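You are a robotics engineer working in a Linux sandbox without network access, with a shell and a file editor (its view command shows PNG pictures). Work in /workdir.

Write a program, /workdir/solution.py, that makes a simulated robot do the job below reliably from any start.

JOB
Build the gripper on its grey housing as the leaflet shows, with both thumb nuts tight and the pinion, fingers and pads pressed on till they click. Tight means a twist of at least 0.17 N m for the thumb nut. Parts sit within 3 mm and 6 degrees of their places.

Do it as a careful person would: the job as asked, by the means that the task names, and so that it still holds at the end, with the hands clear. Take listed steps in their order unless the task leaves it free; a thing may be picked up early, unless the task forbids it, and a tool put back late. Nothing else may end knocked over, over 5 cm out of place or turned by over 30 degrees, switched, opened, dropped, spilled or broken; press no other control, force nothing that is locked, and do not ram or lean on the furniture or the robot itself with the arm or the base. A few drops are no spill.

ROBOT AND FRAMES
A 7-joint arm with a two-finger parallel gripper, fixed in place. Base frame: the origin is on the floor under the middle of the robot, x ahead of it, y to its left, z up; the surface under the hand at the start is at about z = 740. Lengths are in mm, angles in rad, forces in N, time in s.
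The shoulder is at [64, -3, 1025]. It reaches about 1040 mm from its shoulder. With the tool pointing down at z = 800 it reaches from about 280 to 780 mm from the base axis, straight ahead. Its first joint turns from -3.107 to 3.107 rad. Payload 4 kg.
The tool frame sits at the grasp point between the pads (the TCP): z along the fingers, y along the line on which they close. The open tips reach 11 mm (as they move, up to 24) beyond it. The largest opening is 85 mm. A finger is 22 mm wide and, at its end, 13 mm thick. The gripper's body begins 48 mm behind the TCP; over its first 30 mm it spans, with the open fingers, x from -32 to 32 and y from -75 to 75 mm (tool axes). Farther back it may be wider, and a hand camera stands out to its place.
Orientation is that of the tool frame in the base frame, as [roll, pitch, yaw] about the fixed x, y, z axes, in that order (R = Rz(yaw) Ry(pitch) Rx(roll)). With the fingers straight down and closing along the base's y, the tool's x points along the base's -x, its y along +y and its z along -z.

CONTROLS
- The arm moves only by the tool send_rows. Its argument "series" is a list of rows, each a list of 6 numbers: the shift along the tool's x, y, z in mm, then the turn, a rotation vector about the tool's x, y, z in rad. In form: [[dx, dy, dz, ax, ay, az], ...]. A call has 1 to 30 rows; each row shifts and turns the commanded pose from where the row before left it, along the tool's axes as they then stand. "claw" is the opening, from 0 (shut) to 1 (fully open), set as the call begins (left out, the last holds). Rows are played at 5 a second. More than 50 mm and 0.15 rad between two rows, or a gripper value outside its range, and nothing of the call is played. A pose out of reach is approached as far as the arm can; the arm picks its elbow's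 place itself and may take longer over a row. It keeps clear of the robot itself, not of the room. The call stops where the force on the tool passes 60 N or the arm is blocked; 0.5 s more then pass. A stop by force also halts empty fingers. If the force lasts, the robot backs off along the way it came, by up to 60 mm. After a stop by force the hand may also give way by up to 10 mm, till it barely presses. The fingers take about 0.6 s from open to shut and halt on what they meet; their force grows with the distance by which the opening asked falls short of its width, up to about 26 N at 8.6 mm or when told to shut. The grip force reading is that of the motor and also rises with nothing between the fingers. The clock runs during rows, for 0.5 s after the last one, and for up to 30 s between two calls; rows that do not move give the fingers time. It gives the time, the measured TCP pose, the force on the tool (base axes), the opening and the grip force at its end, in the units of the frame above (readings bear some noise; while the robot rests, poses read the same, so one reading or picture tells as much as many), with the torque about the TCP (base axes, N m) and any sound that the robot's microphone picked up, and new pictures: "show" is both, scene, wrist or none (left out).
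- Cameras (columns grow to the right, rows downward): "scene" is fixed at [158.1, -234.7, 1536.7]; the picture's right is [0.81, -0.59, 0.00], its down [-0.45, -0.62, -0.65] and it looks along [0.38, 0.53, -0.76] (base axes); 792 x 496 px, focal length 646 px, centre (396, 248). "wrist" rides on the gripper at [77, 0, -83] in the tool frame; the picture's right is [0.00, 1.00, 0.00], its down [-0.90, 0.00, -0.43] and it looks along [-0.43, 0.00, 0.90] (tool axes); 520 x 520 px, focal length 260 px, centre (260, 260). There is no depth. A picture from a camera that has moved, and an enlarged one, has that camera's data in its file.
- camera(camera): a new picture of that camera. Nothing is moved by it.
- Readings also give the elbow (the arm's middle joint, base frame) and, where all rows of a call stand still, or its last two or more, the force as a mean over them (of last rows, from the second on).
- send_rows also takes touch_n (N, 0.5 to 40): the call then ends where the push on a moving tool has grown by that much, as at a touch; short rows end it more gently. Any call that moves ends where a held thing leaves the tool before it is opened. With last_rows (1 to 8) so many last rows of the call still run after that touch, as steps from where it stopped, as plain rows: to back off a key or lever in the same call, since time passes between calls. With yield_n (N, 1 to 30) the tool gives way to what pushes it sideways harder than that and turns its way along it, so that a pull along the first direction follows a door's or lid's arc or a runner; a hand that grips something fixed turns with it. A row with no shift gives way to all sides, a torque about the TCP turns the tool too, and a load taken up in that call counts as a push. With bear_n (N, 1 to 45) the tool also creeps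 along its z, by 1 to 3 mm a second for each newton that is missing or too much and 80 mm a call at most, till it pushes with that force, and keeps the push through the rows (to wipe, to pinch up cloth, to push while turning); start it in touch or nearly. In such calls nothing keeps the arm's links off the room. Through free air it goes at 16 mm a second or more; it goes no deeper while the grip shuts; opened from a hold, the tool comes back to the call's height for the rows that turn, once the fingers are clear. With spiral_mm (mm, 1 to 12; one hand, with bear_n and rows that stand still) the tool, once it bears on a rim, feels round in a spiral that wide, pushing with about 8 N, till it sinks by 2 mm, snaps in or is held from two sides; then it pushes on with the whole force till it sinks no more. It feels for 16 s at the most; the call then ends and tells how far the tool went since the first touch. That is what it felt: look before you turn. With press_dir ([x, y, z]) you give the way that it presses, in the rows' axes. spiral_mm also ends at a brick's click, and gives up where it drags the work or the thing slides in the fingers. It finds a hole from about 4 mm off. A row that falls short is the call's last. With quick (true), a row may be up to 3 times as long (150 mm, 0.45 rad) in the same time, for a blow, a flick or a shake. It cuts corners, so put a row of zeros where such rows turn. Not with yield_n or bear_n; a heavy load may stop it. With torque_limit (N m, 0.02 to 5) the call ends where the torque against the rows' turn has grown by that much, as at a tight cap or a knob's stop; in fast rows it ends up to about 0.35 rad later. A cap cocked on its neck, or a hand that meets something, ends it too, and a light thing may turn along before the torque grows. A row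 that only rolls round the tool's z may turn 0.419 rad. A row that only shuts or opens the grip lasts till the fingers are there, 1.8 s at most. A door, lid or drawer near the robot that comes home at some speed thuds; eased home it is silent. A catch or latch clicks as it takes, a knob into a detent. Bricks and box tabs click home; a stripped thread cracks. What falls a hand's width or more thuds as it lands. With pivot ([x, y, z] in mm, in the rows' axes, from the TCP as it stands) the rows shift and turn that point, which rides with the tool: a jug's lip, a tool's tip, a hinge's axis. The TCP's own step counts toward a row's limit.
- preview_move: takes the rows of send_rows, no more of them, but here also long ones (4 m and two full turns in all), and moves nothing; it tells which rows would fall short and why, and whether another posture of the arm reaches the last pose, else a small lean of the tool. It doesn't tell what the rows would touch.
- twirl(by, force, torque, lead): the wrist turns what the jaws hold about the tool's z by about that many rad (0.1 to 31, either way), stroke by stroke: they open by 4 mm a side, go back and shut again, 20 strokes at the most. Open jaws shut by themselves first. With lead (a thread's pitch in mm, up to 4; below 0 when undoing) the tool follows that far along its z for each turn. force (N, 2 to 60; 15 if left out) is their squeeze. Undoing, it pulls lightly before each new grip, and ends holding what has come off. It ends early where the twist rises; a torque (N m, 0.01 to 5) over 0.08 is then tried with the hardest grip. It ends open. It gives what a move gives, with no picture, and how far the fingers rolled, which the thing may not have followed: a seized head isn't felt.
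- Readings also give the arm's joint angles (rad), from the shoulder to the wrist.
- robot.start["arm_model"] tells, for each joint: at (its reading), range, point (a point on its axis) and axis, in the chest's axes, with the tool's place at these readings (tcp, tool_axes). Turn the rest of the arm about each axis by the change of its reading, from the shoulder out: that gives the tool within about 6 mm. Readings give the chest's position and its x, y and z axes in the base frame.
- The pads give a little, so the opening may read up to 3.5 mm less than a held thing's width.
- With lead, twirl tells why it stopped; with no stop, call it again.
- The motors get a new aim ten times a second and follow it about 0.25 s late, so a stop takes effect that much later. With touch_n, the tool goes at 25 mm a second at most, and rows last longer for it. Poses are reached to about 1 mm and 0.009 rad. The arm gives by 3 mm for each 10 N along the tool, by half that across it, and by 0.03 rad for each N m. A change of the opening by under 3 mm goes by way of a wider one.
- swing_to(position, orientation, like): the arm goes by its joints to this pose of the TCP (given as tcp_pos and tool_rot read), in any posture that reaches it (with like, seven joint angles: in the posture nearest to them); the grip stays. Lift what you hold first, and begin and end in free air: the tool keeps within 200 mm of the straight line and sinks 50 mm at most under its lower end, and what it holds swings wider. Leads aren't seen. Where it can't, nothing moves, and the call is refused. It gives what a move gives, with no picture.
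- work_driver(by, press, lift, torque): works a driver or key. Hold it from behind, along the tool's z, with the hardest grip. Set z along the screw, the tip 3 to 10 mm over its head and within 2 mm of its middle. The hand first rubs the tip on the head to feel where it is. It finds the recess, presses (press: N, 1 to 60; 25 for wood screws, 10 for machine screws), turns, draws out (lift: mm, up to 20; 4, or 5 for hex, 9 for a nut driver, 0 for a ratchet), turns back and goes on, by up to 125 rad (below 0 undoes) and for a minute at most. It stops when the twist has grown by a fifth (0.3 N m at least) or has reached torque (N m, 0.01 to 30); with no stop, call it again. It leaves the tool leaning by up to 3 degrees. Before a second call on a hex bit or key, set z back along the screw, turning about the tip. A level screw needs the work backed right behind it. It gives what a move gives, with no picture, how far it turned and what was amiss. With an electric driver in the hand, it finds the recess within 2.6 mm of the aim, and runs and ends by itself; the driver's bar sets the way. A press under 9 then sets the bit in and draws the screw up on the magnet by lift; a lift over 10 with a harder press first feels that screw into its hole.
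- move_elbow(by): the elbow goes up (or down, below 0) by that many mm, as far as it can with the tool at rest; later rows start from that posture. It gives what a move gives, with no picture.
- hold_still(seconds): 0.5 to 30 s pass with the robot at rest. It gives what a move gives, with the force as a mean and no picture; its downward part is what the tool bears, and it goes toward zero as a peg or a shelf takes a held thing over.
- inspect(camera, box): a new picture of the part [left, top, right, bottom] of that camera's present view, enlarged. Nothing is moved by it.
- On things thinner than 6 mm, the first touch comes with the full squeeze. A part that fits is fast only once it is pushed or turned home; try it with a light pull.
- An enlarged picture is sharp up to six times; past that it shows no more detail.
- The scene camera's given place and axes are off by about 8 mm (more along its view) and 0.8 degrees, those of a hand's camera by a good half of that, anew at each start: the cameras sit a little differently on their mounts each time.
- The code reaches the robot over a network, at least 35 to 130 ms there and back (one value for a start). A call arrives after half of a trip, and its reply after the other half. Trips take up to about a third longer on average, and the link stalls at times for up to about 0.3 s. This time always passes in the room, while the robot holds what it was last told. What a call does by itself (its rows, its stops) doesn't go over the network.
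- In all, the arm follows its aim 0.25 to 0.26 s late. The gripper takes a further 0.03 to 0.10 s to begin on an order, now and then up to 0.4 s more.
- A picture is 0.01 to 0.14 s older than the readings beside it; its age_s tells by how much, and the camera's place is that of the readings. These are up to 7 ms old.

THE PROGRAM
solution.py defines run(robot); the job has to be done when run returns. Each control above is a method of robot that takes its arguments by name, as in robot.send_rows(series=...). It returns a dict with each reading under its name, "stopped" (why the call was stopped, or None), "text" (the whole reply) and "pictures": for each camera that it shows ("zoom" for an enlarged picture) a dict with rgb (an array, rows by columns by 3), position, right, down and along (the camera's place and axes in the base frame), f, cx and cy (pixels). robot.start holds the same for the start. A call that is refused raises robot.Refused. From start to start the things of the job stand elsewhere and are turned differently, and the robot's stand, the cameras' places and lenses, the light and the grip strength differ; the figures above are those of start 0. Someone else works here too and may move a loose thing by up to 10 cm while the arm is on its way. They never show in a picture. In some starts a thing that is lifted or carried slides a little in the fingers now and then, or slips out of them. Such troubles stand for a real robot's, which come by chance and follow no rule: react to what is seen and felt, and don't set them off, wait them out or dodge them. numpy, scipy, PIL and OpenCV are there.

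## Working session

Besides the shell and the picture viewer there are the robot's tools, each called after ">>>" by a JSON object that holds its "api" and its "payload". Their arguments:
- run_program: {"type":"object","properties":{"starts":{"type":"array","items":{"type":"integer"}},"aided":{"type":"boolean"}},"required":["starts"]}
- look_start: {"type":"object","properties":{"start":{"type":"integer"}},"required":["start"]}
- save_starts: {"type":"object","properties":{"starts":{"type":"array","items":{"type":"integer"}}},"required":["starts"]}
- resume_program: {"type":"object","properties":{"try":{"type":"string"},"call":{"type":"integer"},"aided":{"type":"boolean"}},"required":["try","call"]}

Start 0 reads:
time_s: 0.0
tcp_pos: [311.6, 338.0, 1077.2]
tool_rot: [3.142, 0.0, -3.142]
force: [0.6, -0.1, -0.1]
ft_torque: [0.0, -0.01, 0.01]
opening: 85.4
finger_force: 0.0
joint angles: [0.93, 0.265, 0.003, 1.447, -0.002, 1.429, 2.215]
elbow: [127.7, 86.4, 1426.8]
chest position: [-0.0, -0.0, 1024.6]
chest axes: [[1.0, 0.0, 0.0], [0.0, 1.0, 0.0], [0.0, 0.0, 1.0]]
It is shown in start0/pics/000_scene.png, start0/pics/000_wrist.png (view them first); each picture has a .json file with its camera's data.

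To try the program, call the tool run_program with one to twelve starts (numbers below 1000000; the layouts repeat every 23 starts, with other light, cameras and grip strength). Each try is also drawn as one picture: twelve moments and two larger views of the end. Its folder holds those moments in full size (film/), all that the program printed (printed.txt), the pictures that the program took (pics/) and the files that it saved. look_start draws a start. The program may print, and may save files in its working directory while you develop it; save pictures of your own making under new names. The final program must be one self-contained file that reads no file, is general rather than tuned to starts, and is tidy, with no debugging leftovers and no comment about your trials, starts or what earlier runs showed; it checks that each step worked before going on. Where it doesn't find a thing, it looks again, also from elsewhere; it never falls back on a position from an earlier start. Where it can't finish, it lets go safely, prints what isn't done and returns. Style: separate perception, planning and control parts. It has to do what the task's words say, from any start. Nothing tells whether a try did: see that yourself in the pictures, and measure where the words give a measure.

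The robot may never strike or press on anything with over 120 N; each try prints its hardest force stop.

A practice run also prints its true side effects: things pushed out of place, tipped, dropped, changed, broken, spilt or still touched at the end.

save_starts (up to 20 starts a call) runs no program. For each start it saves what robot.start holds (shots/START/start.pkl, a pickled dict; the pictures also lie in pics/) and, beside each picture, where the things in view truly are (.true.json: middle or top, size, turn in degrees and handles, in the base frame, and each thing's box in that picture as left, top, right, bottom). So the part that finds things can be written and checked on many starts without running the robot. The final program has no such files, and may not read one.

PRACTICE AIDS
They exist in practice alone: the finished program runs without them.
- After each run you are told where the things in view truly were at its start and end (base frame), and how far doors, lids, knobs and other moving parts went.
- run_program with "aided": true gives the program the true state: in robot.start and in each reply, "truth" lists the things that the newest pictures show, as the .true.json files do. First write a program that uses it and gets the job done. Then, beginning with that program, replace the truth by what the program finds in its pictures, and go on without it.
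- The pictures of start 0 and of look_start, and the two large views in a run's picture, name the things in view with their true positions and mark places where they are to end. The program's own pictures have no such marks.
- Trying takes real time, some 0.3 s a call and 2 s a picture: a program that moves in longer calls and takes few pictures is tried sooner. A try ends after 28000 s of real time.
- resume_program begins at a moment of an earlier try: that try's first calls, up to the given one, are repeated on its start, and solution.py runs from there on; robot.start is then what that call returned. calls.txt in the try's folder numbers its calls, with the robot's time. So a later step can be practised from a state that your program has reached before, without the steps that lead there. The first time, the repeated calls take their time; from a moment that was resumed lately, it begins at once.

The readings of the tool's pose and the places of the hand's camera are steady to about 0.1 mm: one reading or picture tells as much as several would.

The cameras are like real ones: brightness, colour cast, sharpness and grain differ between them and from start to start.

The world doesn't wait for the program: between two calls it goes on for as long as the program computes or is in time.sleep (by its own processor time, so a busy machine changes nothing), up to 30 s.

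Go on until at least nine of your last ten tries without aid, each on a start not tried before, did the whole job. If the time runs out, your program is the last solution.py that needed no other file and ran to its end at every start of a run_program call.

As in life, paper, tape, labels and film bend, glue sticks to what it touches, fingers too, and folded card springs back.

```bash
cd /workdir; ls -laR . | head -50; cat start0/pics/*.json; nproc; free -g; python3 -V
```

```text
.:
total 16
drwxr-xr-x  4 agent agent 4096 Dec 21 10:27 .
drwxr-xr-x 22 root  root  4096 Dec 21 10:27 ..
drwxr-xr-x  2 agent agent 4096 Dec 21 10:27 pics
drwxr-xr-x  3 agent agent 4096 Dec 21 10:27 start0

./pics:
total 8
drwxr-xr-x 2 agent agent 4096 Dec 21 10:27 .
drwxr-xr-x 4 agent agent 4096 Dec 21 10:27 ..

./start0:
total 12
drwxr-xr-x 3 agent agent 4096 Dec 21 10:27 .
drwxr-xr-x 4 agent agent 4096 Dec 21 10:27 ..
drwxr-xr-x 2 agent agent 4096 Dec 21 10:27 pics

./start0/pics:
total 880
drwxr-xr-x 2 agent agent   4096 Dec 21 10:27 .
drwxr-xr-x 3 agent agent   4096 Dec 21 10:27 ..
-rw-r--r-- 1 agent agent    197 Jan  1  1970 000_scene.json
-rw-r--r-- 1 agent agent 556236 Jan  1  1970 000_scene.png
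-rw-r--r-- 1 agent agent    188 Jan  1  1970 000_wrist.json
-rw-r--r-- 1 agent agent 325215 Jan  1  1970 000_wrist.png
{"position": [158.1, -234.7, 1536.7], "right": [0.8106, -0.5855, 0.0], "down": [-0.4451, -0.6162, -0.6497], "along": [0.3804, 0.5267, -0.7602], "f": 646.0, "cx": 396.0, "cy": 248.0, "age_s": 0.039}{"position": [234.6, 339.7, 1160.9], "right": [-0.0004, 1.0, 0.0009], "down": [0.9019, 0.0, 0.432], "along": [0.432, 0.0009, -0.9019], "f": 259.6, "cx": 260.0, "cy": 260.0, "age_s": 0.023}2
               total        used        free      shared  buff/cache   available
Mem:               3           0           3           0           0           3
Swap:              0           0           0
Python 3.13.15
```

View /workdir/start0/pics/000_scene.png

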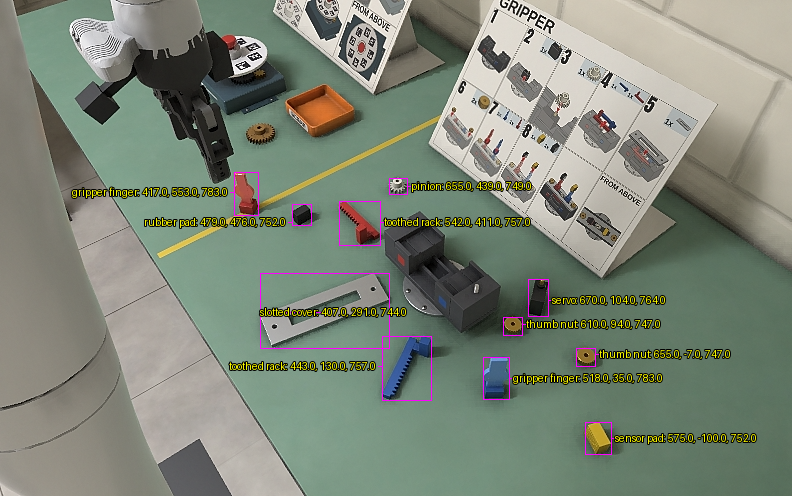

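View /workdir/start0/pics/000_wrist.png

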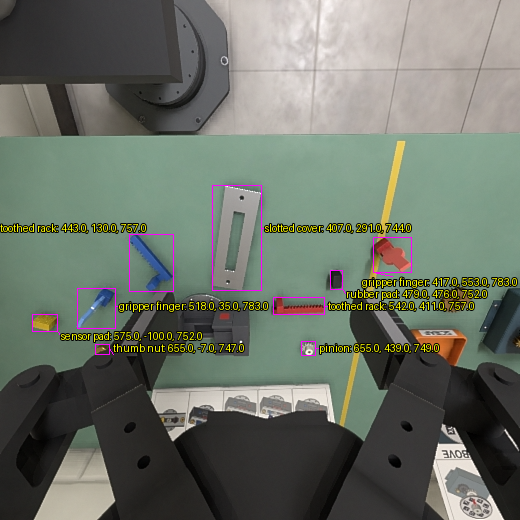

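>>> {"api": "save_starts", "payload": {"starts": [0,1,2,3,4,5,6,7,8,9,10,11]}}

```text
shots/0: start.pkl, pics/000_scene.true.json, pics/000_wrist.true.json
shots/1: start.pkl, pics/000_scene.true.json, pics/000_wrist.true.json
shots/2: start.pkl, pics/000_scene.true.json, pics/000_wrist.true.json
shots/3: start.pkl, pics/000_scene.true.json, pics/000_wrist.true.json
shots/4: start.pkl, pics/000_scene.true.json, pics/000_wrist.true.json
shots/5: start.pkl, pics/000_scene.true.json, pics/000_wrist.true.json
shots/6: start.pkl, pics/000_scene.true.json, pics/000_wrist.true.json
shots/7: start.pkl, pics/000_scene.true.json, pics/000_wrist.true.json
shots/8: start.pkl, pics/000_scene.true.json, pics/000_wrist.true.json
shots/9: start.pkl, pics/000_scene.true.json, pics/000_wrist.true.json
shots/10: start.pkl, pics/000_scene.true.json, pics/000_wrist.true.json
shots/11: start.pkl, pics/000_scene.true.json, pics/000_wrist.true.json
```

```bash
cd /workdir; ls -R shots | head -30; cat shots/0/pics/*.true.json; python3 -c "
import pickle
d=pickle.load(open('shots/0/start.pkl','rb'))
for k,v in d.items():
    if k!='pictures': print(k,v)
"; pip list 2>/dev/null
```

```text
shots:
0
1
10
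11
2
3
4
5
6
7
8
9

shots/0:
pics
start.pkl

shots/0/pics:
000_scene.json
000_scene.png
000_scene.true.json
000_wrist.json
000_wrist.png
000_wrist.true.json

shots/1:
pics
start.pkl

{"time_s": 0.0, "things": [{"name": "servo", "centre": [670.0, 104.0, 764.0], "size": [40.0, 20.0, 49.0], "yaw": 35.0, "tilt": 0, "foot_top_z": [740.0, 789.0], "box": [528, 279, 548, 316]}, {"name": "slotted cover", "centre": [407.0, 291.0, 744.0], "size": [188.0, 58.0, 8.0], "yaw": -11.0, "tilt": 0, "foot_top_z": [740.0, 748.0], "box": [260, 273, 389, 348]}, {"name": "toothed rack", "centre": [542.0, 411.0, 757.0], "size": [100.0, 36.0, 34.0], "yaw": 92.0, "tilt": 0, "foot_top_z": [740.0, 774.0], "box": [339, 201, 380, 245]}, {"name": "toothed rack", "centre": [443.0, 130.0, 757.0], "size": [100.0, 36.0, 34.0], "yaw": -150.0, "tilt": 0, "foot_top_z": [740.0, 774.0], "box": [382, 336, 431, 400]}, {"name": "pinion", "centre": [655.0, 439.0, 749.0], "size": [32.0, 31.0, 18.0], "yaw": 7.0, "tilt": 0, "foot_top_z": [740.0, 758.0], "box": [389, 178, 407, 194]}, {"name": "gripper finger", "centre": [417.0, 553.0, 783.0], "size": [22.0, 34.0, 86.0], "yaw": -137.0, "tilt": 0, "foot_top_z": [740.0, 826.0], "box": [234, 172, 258, 215]}, {"name": "rubber pad", "centre": [479.0, 476.0, 752.0], "size": [16.0, 27.0, 24.0], "yaw": -86.0, "tilt": 0, "foot_top_z": [740.0, 764.0], "box": [292, 204, 311, 225]}, {"name": "thumb nut", "centre": [655.0, -7.0, 747.0], "size": [25.0, 24.0, 14.0], "yaw": -10.0, "tilt": 0, "foot_top_z": [740.0, 754.0], "box": [576, 348, 595, 366]}, {"name": "gripper finger", "centre": [518.0, 35.0, 783.0], "size": [22.0, 34.0, 86.0], "yaw": 54.0, "tilt": 0, "foot_top_z": [740.0, 826.0], "box": [483, 357, 509, 399]}, {"name": "sensor pad", "centre": [575.0, -100.0, 752.0], "size": [16.0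, 31.0, 24.0], "yaw": 160.0, "tilt": 0, "foot_top_z": [740.0, 764.0], "box": [585, 422, 611, 454]}, {"name": "thumb nut", "centre": [610.0, 94.0, 747.0], "size": [25.0, 24.0, 14.0], "yaw": 4.0, "tilt": 0, "foot_top_z": [740.0, 754.0], "box": [503, 317, 522, 335]}]}{"time_s": 0.0, "things": [{"name": "servo", "centre": [670.0, 104.0, 764.0], "size": [40.0, 20.0, 49.0], "yaw": 35.0, "tilt": 0, "foot_top_z": [740.0, 789.0]}, {"name": "slotted cover", "centre": [407.0, 291.0, 744.0], "size": [188.0, 58.0, 8.0], "yaw": -11.0, "tilt": 0, "foot_top_z": [740.0, 748.0], "box": [212, 185, 261, 290]}, {"name": "toothed rack", "centre": [542.0, 411.0, 757.0], "size": [100.0, 36.0, 34.0], "yaw": 92.0, "tilt": 0, "foot_top_z": [740.0, 774.0], "box": [273, 297, 324, 314]}, {"name": "toothed rack", "centre": [443.0, 130.0, 757.0], "size": [100.0, 36.0, 34.0], "yaw": -150.0, "tilt": 0, "foot_top_z": [740.0, 774.0], "box": [129, 234, 173, 291]}, {"name": "pinion", "centre": [655.0, 439.0, 749.0], "size": [32.0, 31.0, 18.0], "yaw": 7.0, "tilt": 0, "foot_top_z": [740.0, 758.0], "box": [301, 341, 315, 355]}, {"name": "gripper finger", "centre": [417.0, 553.0, 783.0], "size": [22.0, 34.0, 86.0], "yaw": -137.0, "tilt": 0, "foot_top_z": [740.0, 826.0], "box": [373, 237, 411, 272]}, {"name": "rubber pad", "centre": [479.0, 476.0, 752.0], "size": [16.0, 27.0, 24.0], "yaw": -86.0, "tilt": 0, "foot_top_z": [740.0, 764.0], "box": [330, 270, 342, 289]}, {"name": "thumb nut", "centre": [655.0, -7.0, 747.0], "size": [25.0, 24.0, 14.0], "yaw": -10.0, "tilt": 0, "foot_top_z": [740.0, 754.0], "box": [95, 344, 109, 354]}, {"name": "gripper finger", "centre": [518.0, 35.0, 783.0], "size": [22.0, 34.0, 86.0], "yaw": 54.0, "tilt": 0, "foot_top_z": [740.0, 826.0], "box": [77, 288, 115, 328]}, {"name": "sensor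 pad", "centre": [575.0, -100.0, 752.0], "size": [16.0, 31.0, 24.0], "yaw": 160.0, "tilt": 0, "foot_top_z": [740.0, 764.0], "box": [32, 314, 57, 331]}, {"name": "thumb nut", "centre": [610.0, 94.0, 747.0], "size": [25.0, 24.0, 14.0], "yaw": 4.0, "tilt": 0, "foot_top_z": [740.0, 754.0]}]}stopped None
text time_s: 0.0
tcp_pos: [311.6, 338.0, 1077.2]
tool_rot: [3.142, 0.0, -3.142]
force: [0.6, -0.1, -0.1]
ft_torque: [0.0, -0.01, 0.01]
opening: 85.4
finger_force: 0.0
joint angles: [0.93, 0.265, 0.003, 1.447, -0.002, 1.429, 2.215]
elbow: [127.7, 86.4, 1426.8]
chest position: [-0.0, -0.0, 1024.6]
chest axes: [[1.0, 0.0, 0.0], [0.0, 1.0, 0.0], [0.0, 0.0, 1.0]]
time_s 0.0
tcp_pos [311.6, 338.0, 1077.2]
tool_rot [3.142, 0.0, -3.142]
force [0.6, -0.1, -0.1]
ft_torque [0.0, -0.01, 0.01]
opening 85.4
finger_force 0.0
joint angles [0.93, 0.265, 0.003, 1.447, -0.002, 1.429, 2.215]
elbow [127.7, 86.4, 1426.8]
chest position [-0.0, -0.0, 1024.6]
chest axes [[1.0, 0.0, 0.0], [0.0, 1.0, 0.0], [0.0, 0.0, 1.0]]
arm_model {'at': [0.93044, 0.26477, 0.00367, 1.44705, -0.00105, 1.42942, 2.215], 'range': [[-3.05433, 3.05433], [-2.19911, 2.19911], [-3.05433, 3.05433], [0.03491, 2.53073], [-3.05433, 3.05433], [-2.04204, 2.04204], [-3.05433, 3.05433]], 'point': [[60.0, 0.0, -128.4], [64.3, -3.2, 0.0], [102.3, 37.1, 203.0], [130.1, 85.1, 406.1], [249.0, 253.9, 376.8], [311.8, 337.9, 361.9], [311.7, 338.0, 194.4]], 'axis': [[0.0, 0.0, 1.0], [-0.8018, 0.5976, 0.0], [-0.1564, -0.2099, -0.9651], [-0.7997, 0.6005, -0.001], [-0.5946, -0.7916, 0.1407], [-0.7996, 0.6006, 0.0001], [0.0, -0.0002, 1.0]], 'slides': [False, False, False, False, False, False, False], 'tcp': [311.7, 338.0, 52.4], 'tool_axes': [[-1.0, 0.0001, 0.0], [0.0001, 1.0, 0.0002], [0.0, 0.0002, -1.0]]}
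```

View /workdir/pics/m0.png

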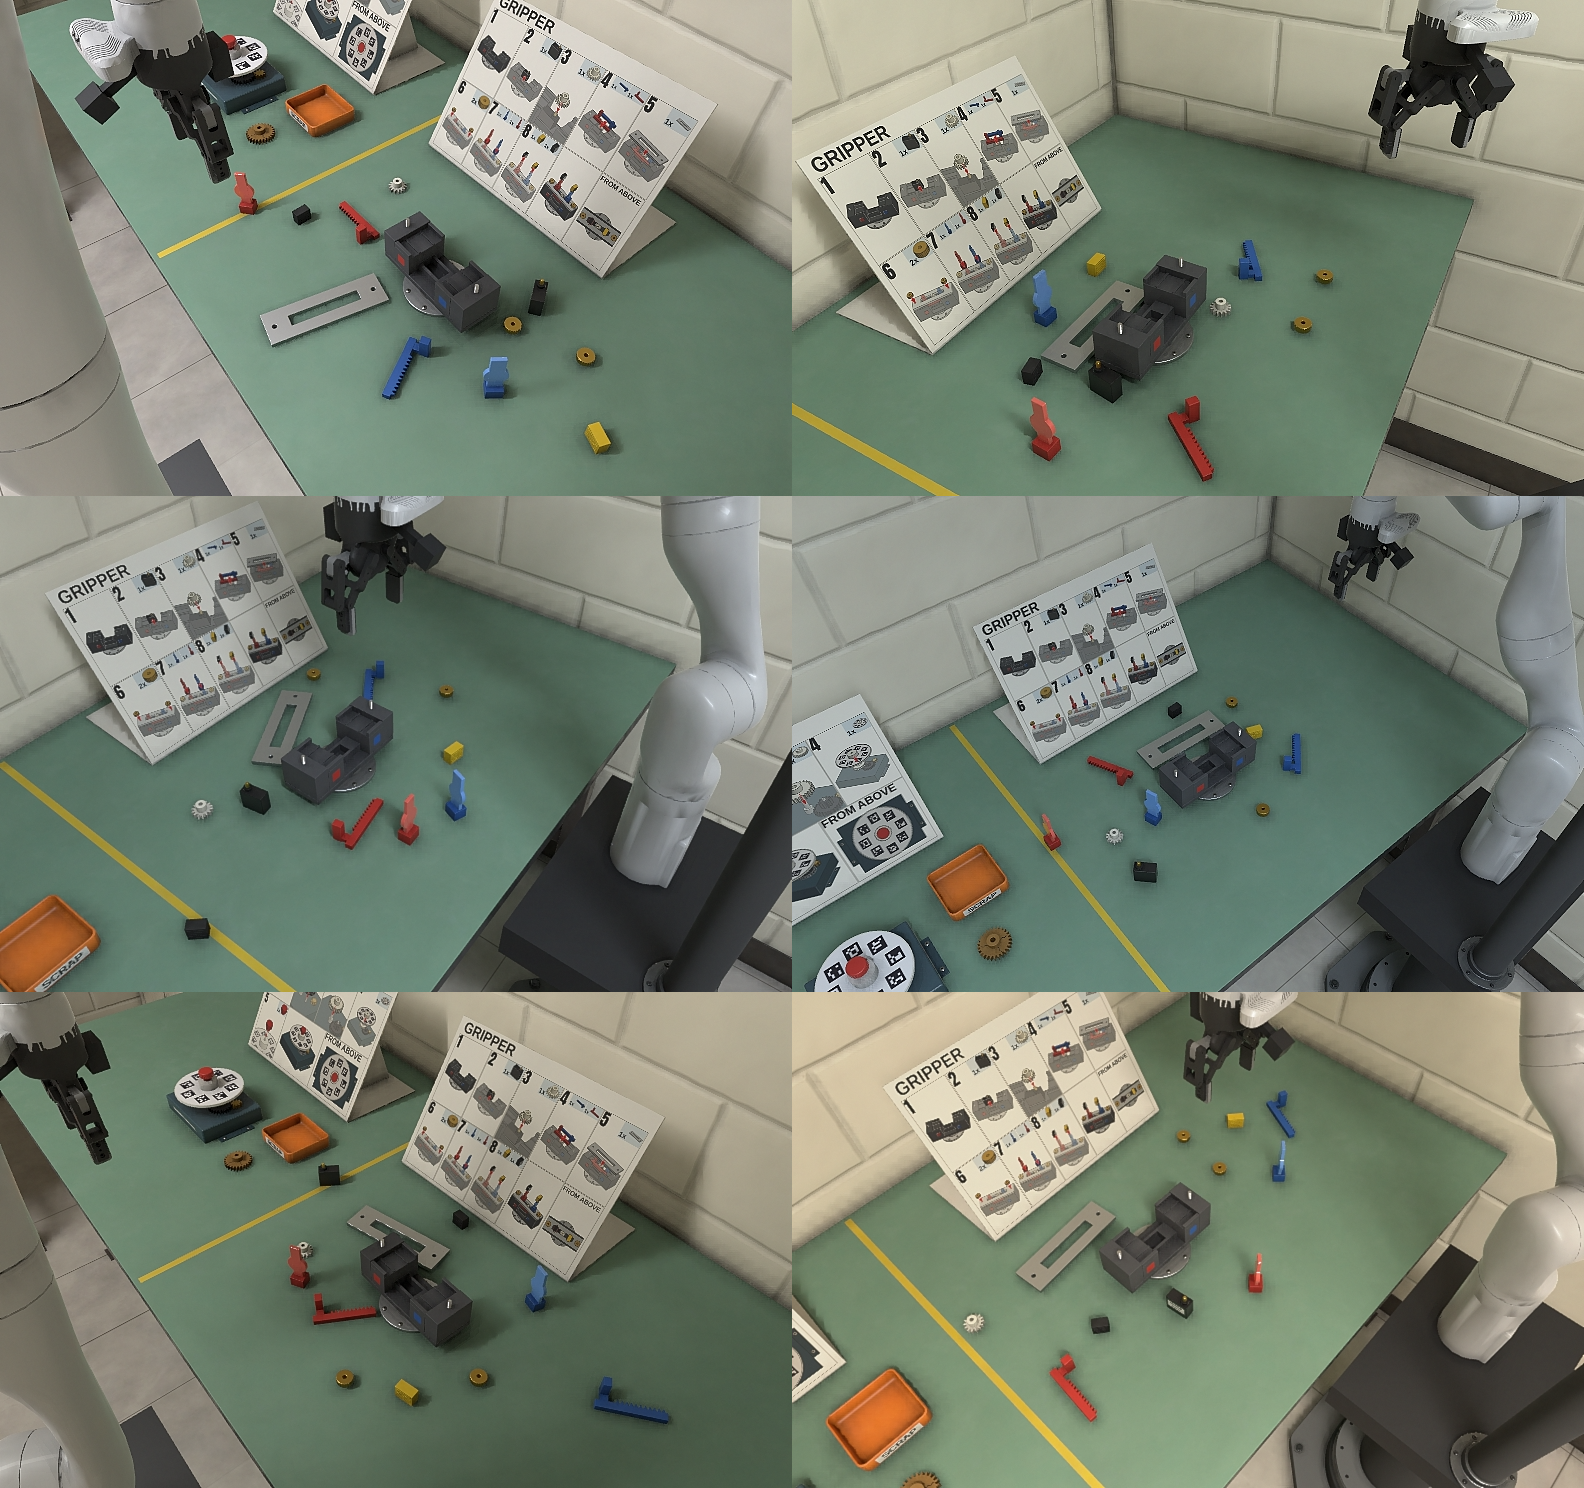

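View /workdir/pics/m1.png

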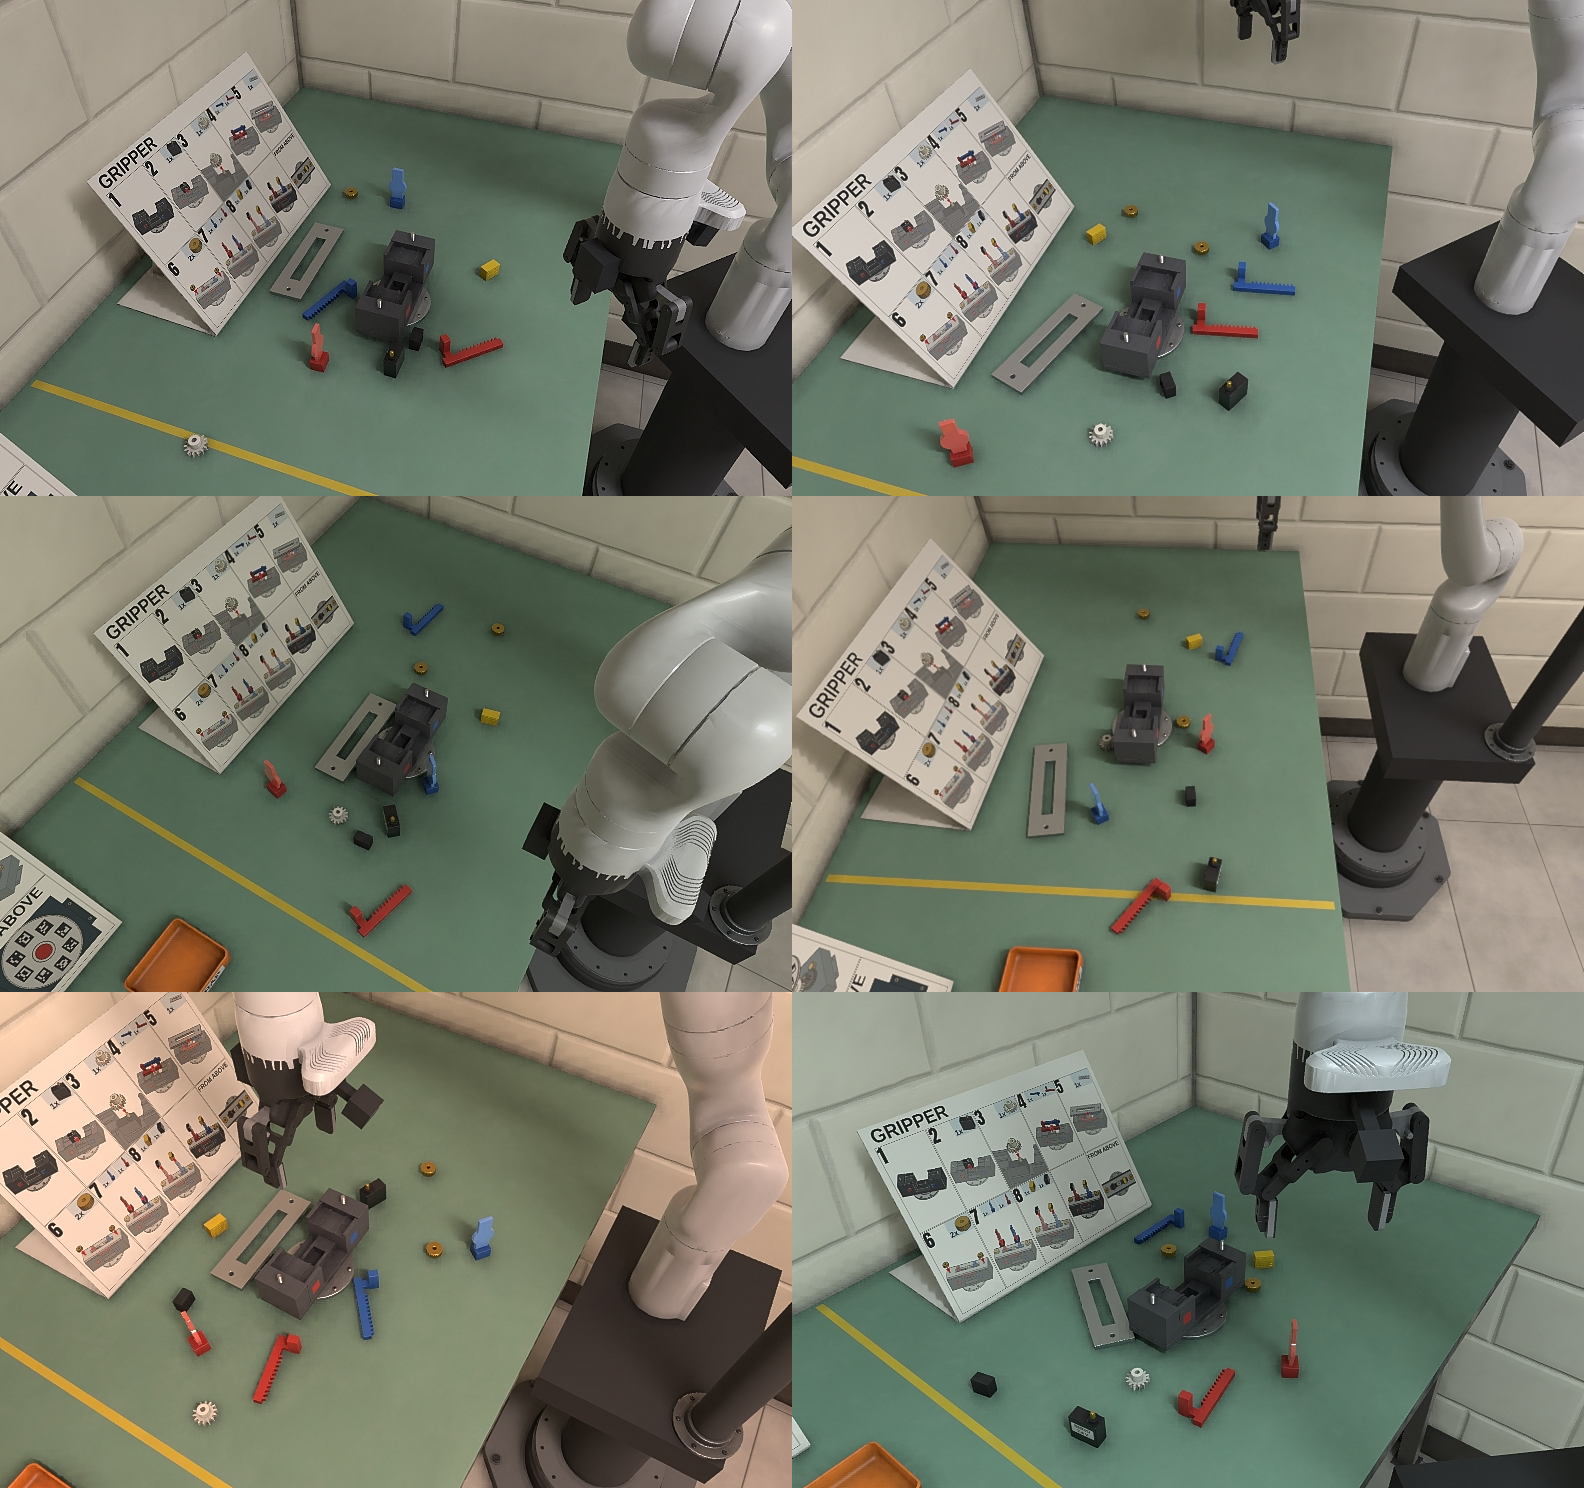

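>>> {"api": "save_starts", "payload": {"starts": [12,13,14,15,16,17,18,19,20,21,22]}}

```text
shots/12: start.pkl, pics/000_scene.true.json, pics/000_wrist.true.json
shots/13: start.pkl, pics/000_scene.true.json, pics/000_wrist.true.json
shots/14: start.pkl, pics/000_scene.true.json, pics/000_wrist.true.json
shots/15: start.pkl, pics/000_scene.true.json, pics/000_wrist.true.json
shots/16: start.pkl, pics/000_scene.true.json, pics/000_wrist.true.json
shots/17: start.pkl, pics/000_scene.true.json, pics/000_wrist.true.json
shots/18: start.pkl, pics/000_scene.true.json, pics/000_wrist.true.json
shots/19: start.pkl, pics/000_scene.true.json, pics/000_wrist.true.json
shots/20: start.pkl, pics/000_scene.true.json, pics/000_wrist.true.json
shots/21: start.pkl, pics/000_scene.true.json, pics/000_wrist.true.json
shots/22: start.pkl, pics/000_scene.true.json, pics/000_wrist.true.json
```

```bash
cd /workdir; cat > solution.py <<'E'
import numpy as np
from PIL import Image
def run(robot):
    for i,b in enumerate([[450,0,600,110],[520,30,670,140],[590,60,730,190],[430,80,570,190],[490,120,640,260],[380,200,510,340]]):
        r=robot.inspect(camera="scene",box=b)
        print(r['text'], r['pictures']['zoom']['rgb'].shape)
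    print(robot.start.get('truth'))
E
python3 - <<'E'
import pickle,json
for i in range(23):
    try: d=pickle.load(open(f'/workdir/shots/{i}/start.pkl','rb'))
    except: continue
    t=json.load(open(f'/workdir/shots/{i}/pics/000_scene.true.json'))['things']
    print(i,d['tcp_pos'],d['tool_rot'],d['joint angles'],d['chest position'],d['pictures']['scene']['position'],d['pictures']['scene']['f'],d['pictures']['wrist']['f'])
    print('   ',' '.join(f"{x['name'].split()[-1][:4]}({x['centre'][0]:.0f},{x['centre'][1]:.0f},{x['foot_top_z'][0]:.0f},{x['yaw']:.0f})" for x in t))
E
```

```text
0 [311.6, 338.0, 1077.2] [3.142, 0.0, -3.142] [0.93, 0.265, 0.003, 1.447, -0.002, 1.429, 2.215] [-0.0, -0.0, 1024.6] [ 158.1 -234.7 1536.7] 646.0 259.6
    serv(670,104,740,35) cove(407,291,740,-11) rack(542,411,740,92) rack(443,130,740,-150) pini(655,439,740,7) fing(417,553,740,-137) pad(479,476,740,-86) nut(655,-7,740,-10) fing(518,35,740,54) pad(575,-100,740,160) nut(610,94,740,4)
1 [435.4, 41.4, 1050.0] [-3.141, 0.0, -3.141] [2.234, -0.656, 1.463, 1.679, 0.651, 1.55, 2.327] [0.1, -0.0, 1024.8] [-158.   501.4 1396.5] 681.4 259.6
    serv(449,433,740,36) cove(580,420,740,-45) rack(336,344,740,-172) rack(662,160,740,-12) pini(561,239,740,39) fing(379,518,740,-48) pad(503,521,740,58) nut(487,140,740,-179) fing(613,490,740,42) pad(710,397,740,-132) nut(580,59,740,-176)
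2 [441.5, 129.4, 1073.5] [-3.142, 0.0, -3.141] [-0.435, 0.419, -1.134, 1.491, 0.379, 1.473, 2.438] [0.2, -0.0, 1025.0] [  -9.7  672.1 1501.8] 663.1 259.6
    serv(571,263,740,10) cove(665,106,740,119) rack(427,193,740,-79) rack(608,-74,740,126) pini(630,320,740,64) fing(350,170,740,3) pad(472,463,740,132) nut(491,-139,740,71) fing(320,90,740,69) pad(390,-8,740,-8) nut(720,-31,740,-77)
3 [533.0, -105.4, 1025.5] [3.142, 0.0, 3.142] [0.195, 0.483, 0.679, 1.379, -0.302, 1.382, -2.66] [-0.0, -0.0, 1024.8] [ -88.7  817.  1818.1] 681.4 259.6
    serv(423,500,740,45) cove(632,248,740,-92) rack(661,417,740,26) rack(459,99,740,-44) pini(527,494,740,90) fing(589,590,740,88) pad(700,212,740,3) nut(641,100,740,-14) fing(513,414,740,109) pad(545,124,740,159) nut(392,244,740,14)
4 [250.5, 385.6, 1077.3] [3.141, 0.0, 3.141] [1.117, 0.284, 0.01, 1.419, -0.003, 1.436, 2.035] [0.1, -0.0, 1024.7] [ 142.8 -371.5 1571.8] 648.3 259.6
    serv(640,454,740,146) cove(646,253,740,104) rack(476,179,740,-30) rack(695,-214,740,-53) pini(498,330,740,2) fing(456,276,740,28) pad(758,209,740,179) nut(402,74,740,111) fing(724,-4,740,166) pad(456,-3,740,13) nut(554,-48,740,166)
5 [514.6, 70.8, 1030.8] [3.141, 0.0, -3.141] [-0.494, 0.625, -1.157, 1.412, 0.569, 1.466, 2.494] [-0.1, 0.0, 1024.8] [  79.   601.5 1628.9] 612.3 259.6
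    serv(419,275,740,-173) cove(645,319,740,-84) rack(435,476,740,176) rack(557,-176,740,155) pini(639,517,740,-73) fing(357,161,740,42) pad(485,385,740,142) nut(562,16,740,-18) fing(474,-49,740,42) pad(620,-96,740,138) nut(668,1,740,-67) leaf(846,192,740,-88)
6 [454.2, 72.6, 1026.3] [-3.141, 0.0, 3.142] [-0.579, 0.45, -1.117, 1.616, 0.414, 1.337, 2.545] [0.0, -0.0, 1024.8] [ 845.   363.4 1536.5] 647.8 259.6
    serv(586,-168,740,44) cove(623,-441,740,45) rack(466,-148,740,178) rack(625,-326,740,24) pini(886,-163,740,113) fing(686,-220,740,-42) pad(536,-193,740,-43) fing(411,-517,740,-133) pad(352,-274,740,102) nut(483,-580,740,-111)
7 [300.3, -381.8, 1068.2] [-3.142, 0.0, -3.142] [-0.789, 0.342, 0.328, 1.382, -0.108, 1.436, -2.028] [-0.1, -0.1, 1024.9] [ 847.7  388.1 1515.9] 654.0 259.6
    serv(546,-46,740,17) cove(734,-267,740,29) rack(487,-161,740,146) rack(385,-206,740,145) pini(730,-82,740,-139) fing(900,-142,740,78) pad(618,-103,740,171) nut(434,-326,740,83) fing(320,-285,740,-176) pad(580,-446,740,-72) nut(498,-476,740,179)
8 [205.9, 411.2, 1046.0] [3.141, 0.0, -3.142] [1.201, 0.314, -0.037, 1.48, 0.012, 1.347, 1.904] [-0.1, 0.1, 1024.8] [ 245.8  668.2 1600.4] 592.2 259.6
    serv(467,304,740,132) cove(608,183,740,91) rack(414,427,740,-106) rack(651,-137,740,-97) pini(551,333,740,124) fing(667,344,740,78) pad(490,353,740,-85) nut(501,-179,740,101) fing(447,209,740,-134) pad(419,31,740,103) nut(585,-9,740,-87)
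9 [424.2, 31.1, 1073.8] [-3.142, 0.0, 3.14] [2.155, -0.588, 1.44, 1.653, 0.583, 1.574, 2.403] [-0.0, 0.1, 1024.8] [ 495.8  830.8 1537.2] 552.6 259.6
    serv(481,469,740,-101) cove(768,317,740,99) rack(581,525,740,55) rack(461,-60,740,-105) pini(681,212,740,-47) fing(500,211,740,-35) pad(522,326,740,-172) nut(654,-155,740,-32) fing(671,368,740,33) pad(536,-65,740,117) nut(544,159,740,115)
10 [470.5, 271.8, 1077.9] [-3.141, 0.0, -3.141] [0.44, 0.452, -0.244, 1.185, 0.106, 1.517, 2.475] [0.1, -0.0, 1024.8] [ 130.2  654.6 1620. ] 681.4 259.6
    serv(518,65,740,68) cove(628,217,740,-89) rack(473,388,740,105) rack(417,239,740,130) pini(522,486,740,21) fing(592,412,740,65) pad(654,370,740,-174) nut(383,107,740,156) fing(322,70,740,-38) pad(700,240,740,-14) nut(470,-34,740,-138)
11 [150.0, 344.9, 1103.0] [3.142, 0.0, 3.141] [1.302, 0.105, -0.012, 1.564, 0.002, 1.473, 1.827] [-0.2, -0.2, 1024.7] [-294.7  512.4 1396.2] 681.4 259.6
    serv(251,568,740,-125) cove(498,549,740,-169) rack(299,416,740,-35) rack(681,442,740,134) pini(334,503,740,5) fing(328,299,740,80) pad(342,702,740,150) nut(614,434,740,-73) fing(659,344,740,-48) pad(567,284,740,0) nut(506,314,740,-167)
12 [452.2, 82.5, 1073.1] [-3.141, 0.0, -3.14] [-0.567, 0.421, -1.154, 1.497, 0.386, 1.473, 2.552] [0.1, 0.1, 1024.7] [ 805.   702.1 1650.5] 681.4 259.6
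    serv(378,-314,740,-125) cove(542,-462,740,21) rack(710,-290,740,57) rack(407,-610,740,156) pini(753,-78,740,-132) fing(421,-370,740,-177) pad(868,-185,740,95) nut(596,-196,740,-95) fing(610,-274,740,-4) pad(367,-510,740,-158) nut(293,-197,740,-151)
13 [312.1, 337.7, 1036.2] [3.141, 0.0, -3.142] [0.911, 0.286, -0.021, 1.553, 0.007, 1.304, 2.21] [0.2, 0.1, 1024.8] [ 145.6 1172.4 1625.3] 681.4 259.6
    serv(451,-6,740,-117) cove(641,237,740,135) rack(387,190,740,72) rack(467,-132,740,-29) pini(415,504,740,139) fing(641,552,740,16) pad(382,324,740,155) nut(306,32,740,90) fing(534,389,740,26) pad(428,99,740,-46) nut(573,-140,740,67)
14 [418.4, 190.5, 1040.0] [3.141, 0.0, 3.141] [0.007, 0.312, -0.648, 1.576, 0.192, 1.319, 2.463] [0.2, 0.1, 1024.7] [-175.6  846.9 1732.1] 681.4 259.6
    serv(356,392,740,31) cove(638,250,740,-94) rack(352,130,740,-155) rack(379,-53,740,-125) pini(769,327,740,-139) fing(606,457,740,-56) pad(481,411,740,63) nut(489,29,740,-54) fing(569,-132,740,51) pad(578,-6,740,-83) nut(463,-141,740,-99)
15 [183.4, 421.5, 1037.2] [3.141, 0.0, 3.141] [1.283, 0.325, 0.0, 1.492, 0.0, 1.323, 1.859] [0.0, -0.1, 1024.9] [  98.5  971.1 1804.2] 681.4 259.6
    serv(407,454,740,-165) cove(645,212,740,-104) rack(594,471,740,-109) rack(408,325,740,-36) pini(681,353,740,63) fing(299,393,740,128) pad(484,414,740,106) nut(408,110,740,116) fing(457,49,740,-7) pad(516,30,740,175) nut(516,92,740,48)
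16 [257.1, -381.0, 1086.3] [3.142, 0.0, 3.141] [-1.002, 0.278, 0.129, 1.4, -0.035, 1.466, -2.011] [-0.0, 0.0, 1024.7] [ 647.2 -111.4 1555.6] 600.1 259.6
    serv(380,-678,740,-158) cove(185,-425,740,50) rack(527,-474,740,57) rack(-46,-643,740,-138) pini(425,-601,740,-64) fing(357,-360,740,82) pad(315,-594,740,108) nut(383,-487,740,154) fing(52,-533,740,68) pad(33,-419,740,175) nut(81,-582,740,-7)
17 [400.4, 139.0, 1035.4] [-3.141, -0.001, -3.142] [-0.408, 0.305, -1.031, 1.691, 0.272, 1.299, 2.464] [-0.1, -0.1, 1024.8] [ 237.3 1029.2 1762.7] 681.4 259.6
    serv(403,338,740,-83) cove(681,214,740,98) rack(544,413,740,98) rack(440,27,740,14) pini(542,315,740,157) fing(495,192,740,50) pad(415,261,740,117) nut(713,-111,740,-13) fing(676,53,740,-50) pad(577,7,740,159) nut(534,-57,740,-168)
18 [329.6, 320.7, 1103.8] [-3.142, 0.0, -3.142] [0.897, 0.251, 0.038, 1.379, -0.01, 1.511, 2.283] [0.0, 0.1, 1024.9] [ 197.3 -399.9 1470.8] 573.0 259.6
    serv(776,188,740,75) cove(467,-5,740,72) rack(648,348,740,170) rack(672,154,740,62) pini(578,273,740,107) fing(511,212,740,-135) pad(696,273,740,-156) nut(538,-182,740,79) fing(656,-179,740,-12) pad(670,11,740,-121) nut(629,-54,740,-164)
19 [459.3, 0.9, 1029.3] [-3.142, 0.002, 3.14] [2.208, -0.768, 1.459, 1.667, 0.761, 1.576, 2.356] [-0.1, -0.1, 1024.8] [-292.7  642.5 1453.5] 623.9 259.6
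    serv(557,271,740,-74) cove(527,492,740,167) rack(251,720,740,12) rack(404,316,740,-53) pini(431,603,740,144) fing(438,684,740,26) pad(460,340,740,68) nut(567,172,740,-99) fing(683,296,740,38) pad(355,245,740,91) nut(318,437,740,-37)
20 [454.7, 51.4, 1080.1] [-3.141, 0.0, 3.141] [-0.689, 0.457, -1.262, 1.485, 0.435, 1.513, 2.576] [0.2, -0.0, 1024.9] [ 474.2  733.4 1539.1] 589.0 259.6
    serv(828,31,740,97) cove(719,165,740,65) rack(770,420,740,110) rack(490,-148,740,-67) pini(495,219,740,-118) fing(423,228,740,171) pad(642,341,740,-124) nut(529,-29,740,133) fing(741,-109,740,134) pad(563,92,740,93) nut(697,-48,740,-72)
21 [67.2, 370.2, 1086.3] [3.14, 0.0, 3.142] [1.531, 0.141, -0.019, 1.576, 0.003, 1.424, 1.59] [-0.1, -0.0, 1024.8] [ 478.5 -185.  1597.3] 681.4 259.6
    serv(305,355,740,-33) cove(579,438,740,123) rack(239,559,740,111) rack(482,241,740,-120) pini(248,688,740,-85) fing(390,372,740,-96) pad(357,589,740,-83) nut(340,432,740,-5) fing(757,290,740,-2) pad(681,311,740,-155) nut(398,251,740,-119)
22 [480.1, 254.7, 1037.2] [3.141, 0.0, 3.141] [0.319, 0.476, -0.37, 1.297, 0.169, 1.398, 2.461] [-0.1, -0.0, 1024.8] [ 166.4 -641.5 1634.8] 503.3 259.6
    serv(466,66,740,-50) cove(765,-463,740,90) rack(701,112,740,14) rack(512,-559,740,-4) pini(711,11,740,-49) fing(708,-330,740,17) pad(644,-79,740,-45) nut(426,-439,740,-34) fing(473,-260,740,-82) pad(773,-136,740,-141) nut(581,-497,740,5) gear(582,270,740,-70) plat(627,450,806,-90) whee(627,414,776,-90) tray(707,250,740,-90)
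```

>>> {"api": "run_program", "payload": {"starts": [0], "aided": true}}

```text
start 0: the program ran to its end; ended at 0 s after 6 calls; force stops 0; side effects: none; picture: runs/003_start0/film.png
truly, at the start (base frame, mm): servo middle [670.0, 104.0, 764.0], turned 35.0 degrees; slotted cover middle [407.0, 291.0, 744.0], turned -11.0 degrees; toothed rack middle [542.0, 411.0, 757.0], turned 92.0 degrees; toothed rack middle [443.0, 130.0, 757.0], turned -150.0 degrees; pinion middle [655.0, 439.0, 749.0], turned 7.0 degrees; gripper finger middle [417.0, 553.0, 783.0], turned -137.0 degrees; rubber pad middle [479.0, 476.0, 752.0], turned -86.0 degrees; thumb nut middle [655.0, -7.0, 747.0], turned -10.0 degrees; gripper finger middle [518.0, 35.0, 783.0], turned 54.0 degrees; sensor pad middle [575.0, -100.0, 752.0], turned 160.0 degrees; thumb nut middle [610.0, 94.0, 747.0], turned 4.0 degrees
truly, at the end (base frame, mm): servo middle [670.0, 104.0, 764.0], turned 35.0 degrees; slotted cover middle [407.0, 291.0, 744.0], turned -11.0 degrees; toothed rack middle [542.0, 411.0, 757.0], turned 92.0 degrees; toothed rack middle [443.0, 130.0, 757.0], turned -150.0 degrees; pinion middle [655.0, 439.0, 749.0], turned 7.0 degrees; gripper finger middle [417.0, 553.0, 783.0], turned -137.0 degrees; rubber pad middle [479.0, 476.0, 752.0], turned -86.0 degrees; thumb nut middle [655.0, -7.0, 747.0], turned -10.0 degrees; gripper finger middle [518.0, 35.0, 783.0], turned 54.0 degrees; sensor pad middle [575.0, -100.0, 752.0], turned 160.0 degrees; thumb nut middle [610.0, 94.0, 747.0], turned 4.0 degrees
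4.51 times; it has an f, cx and cy of its own (496, 792, 3)
4.51 times; it has an f, cx and cy of its own (496, 792, 3)
3.82 times; it has an f, cx and cy of its own (496, 792, 3)
4.51 times; it has an f, cx and cy of its own (496, 792, 3)
3.54 times; it has an f, cx and cy of its own (496, 792, 3)
3.54 times; it has an f, cx and cy of its own (496, 792, 3)
[{'name': 'servo', 'centre': [670.0, 104.0, 764.0], 'size': [40.0, 20.0, 49.0], 'yaw': 35.0, 'tilt': 0, 'foot_top_z': [740.0, 789.0]}, {'name': 'slotted cover', 'centre': [407.0, 291.0, 744.0], 'size': [188.0, 58.0, 8.0], 'yaw': -11.0, 'tilt': 0, 'foot_top_z': [740.0, 748.0]}, {'name': 'toothed rack', 'centre': [542.0, 411.0, 757.0], 'size': [100.0, 36.0, 34.0], 'yaw': 92.0, 'tilt': 0, 'foot_top_z': [740.0, 774.0]}, {'name': 'toothed rack', 'centre': [443.0, 130.0, 757.0], 'size': [100.0, 36.0, 34.0], 'yaw': -150.0, 'tilt': 0, 'foot_top_z': [740.0, 774.0]}, {'name': 'pinion', 'centre': [655.0, 439.0, 749.0], 'size': [32.0, 31.0, 18.0], 'yaw': 7.0, 'tilt': 0, 'foot_top_z': [740.0, 758.0]}, {'name': 'gripper finger', 'centre': [417.0, 553.0, 783.0], 'size': [22.0, 34.0, 86.0], 'yaw': -137.0, 'tilt': 0, 'foot_top_z': [740.0, 826.0]}, {'name': 'rubber pad', 'centre': [479.0, 476.0, 752.0], 'size': [16.0, 27.0, 24.0], 'yaw': -86.0, 'tilt': 0, 'foot_top_z': [740.0, 764.0]}, {'name': 'thumb nut', 'centre': [655.0, -7.0, 747.0], 'size': [25.0, 24.0, 14.0], 'yaw': -10.0, 'tilt': 0, 'foot_top_z': [740.0, 754.0]}, {'name': 'gripper finger', 'centre': [518.0, 35.0, 783.0], 'size': [22.0, 34.0, 86.0], 'yaw': 54.0, 'tilt': 0, 'foot_top_z': [740.0, 826.0]}, {'name': 'sensor pad', 'centre': [575.0, -100.0, 752.0], 'size': [16.0, 31.0, 24.0], 'yaw': 160.0, 'tilt': 0, 'foot_top_z': [740.0, 764.0]}, {'name': 'thumb nut', 'centre': [610.0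, 94.0, 747.0], 'size': [25.0, 24.0, 14.0], 'yaw': 4.0, 'tilt': 0, 'foot_top_z': [740.0, 754.0]}]
```

```bash
cd /workdir; ls -R runs/003_start0; cat runs/003_start0/calls.txt; python3 -c "
from PIL import Image
import glob
f=sorted(glob.glob('runs/003_start0/pics/*zoom*.png'))
W=Image.new('RGB',(792*2,496*3))
for j,x in enumerate(f): W.paste(Image.open(x),((j%2)*792,(j//2)*496))
W.save('pics/m0.png')
"
```

```text
runs/003_start0:
calls.txt
film
film.png
pics
printed.txt
solution.py

runs/003_start0/film:
00_0s.png
01_0s.png
02_0s.png
03_0s.png
04_0s.png
05_0s.png
06_0s.png
07_0s.png
08_0s.png
09_0s.png
10_0s.png
11_0s.png

runs/003_start0/pics:
000_scene.json
000_scene.png
000_wrist.json
000_wrist.png
001_zoom.json
001_zoom.png
002_zoom.json
002_zoom.png
003_zoom.json
003_zoom.png
004_zoom.json
004_zoom.png
005_zoom.json
005_zoom.png
006_zoom.json
006_zoom.png
1 0.1 s inspect
2 0.1 s inspect
3 0.2 s inspect
4 0.3 s inspect
5 0.4 s inspect
6 0.4 s inspect
```

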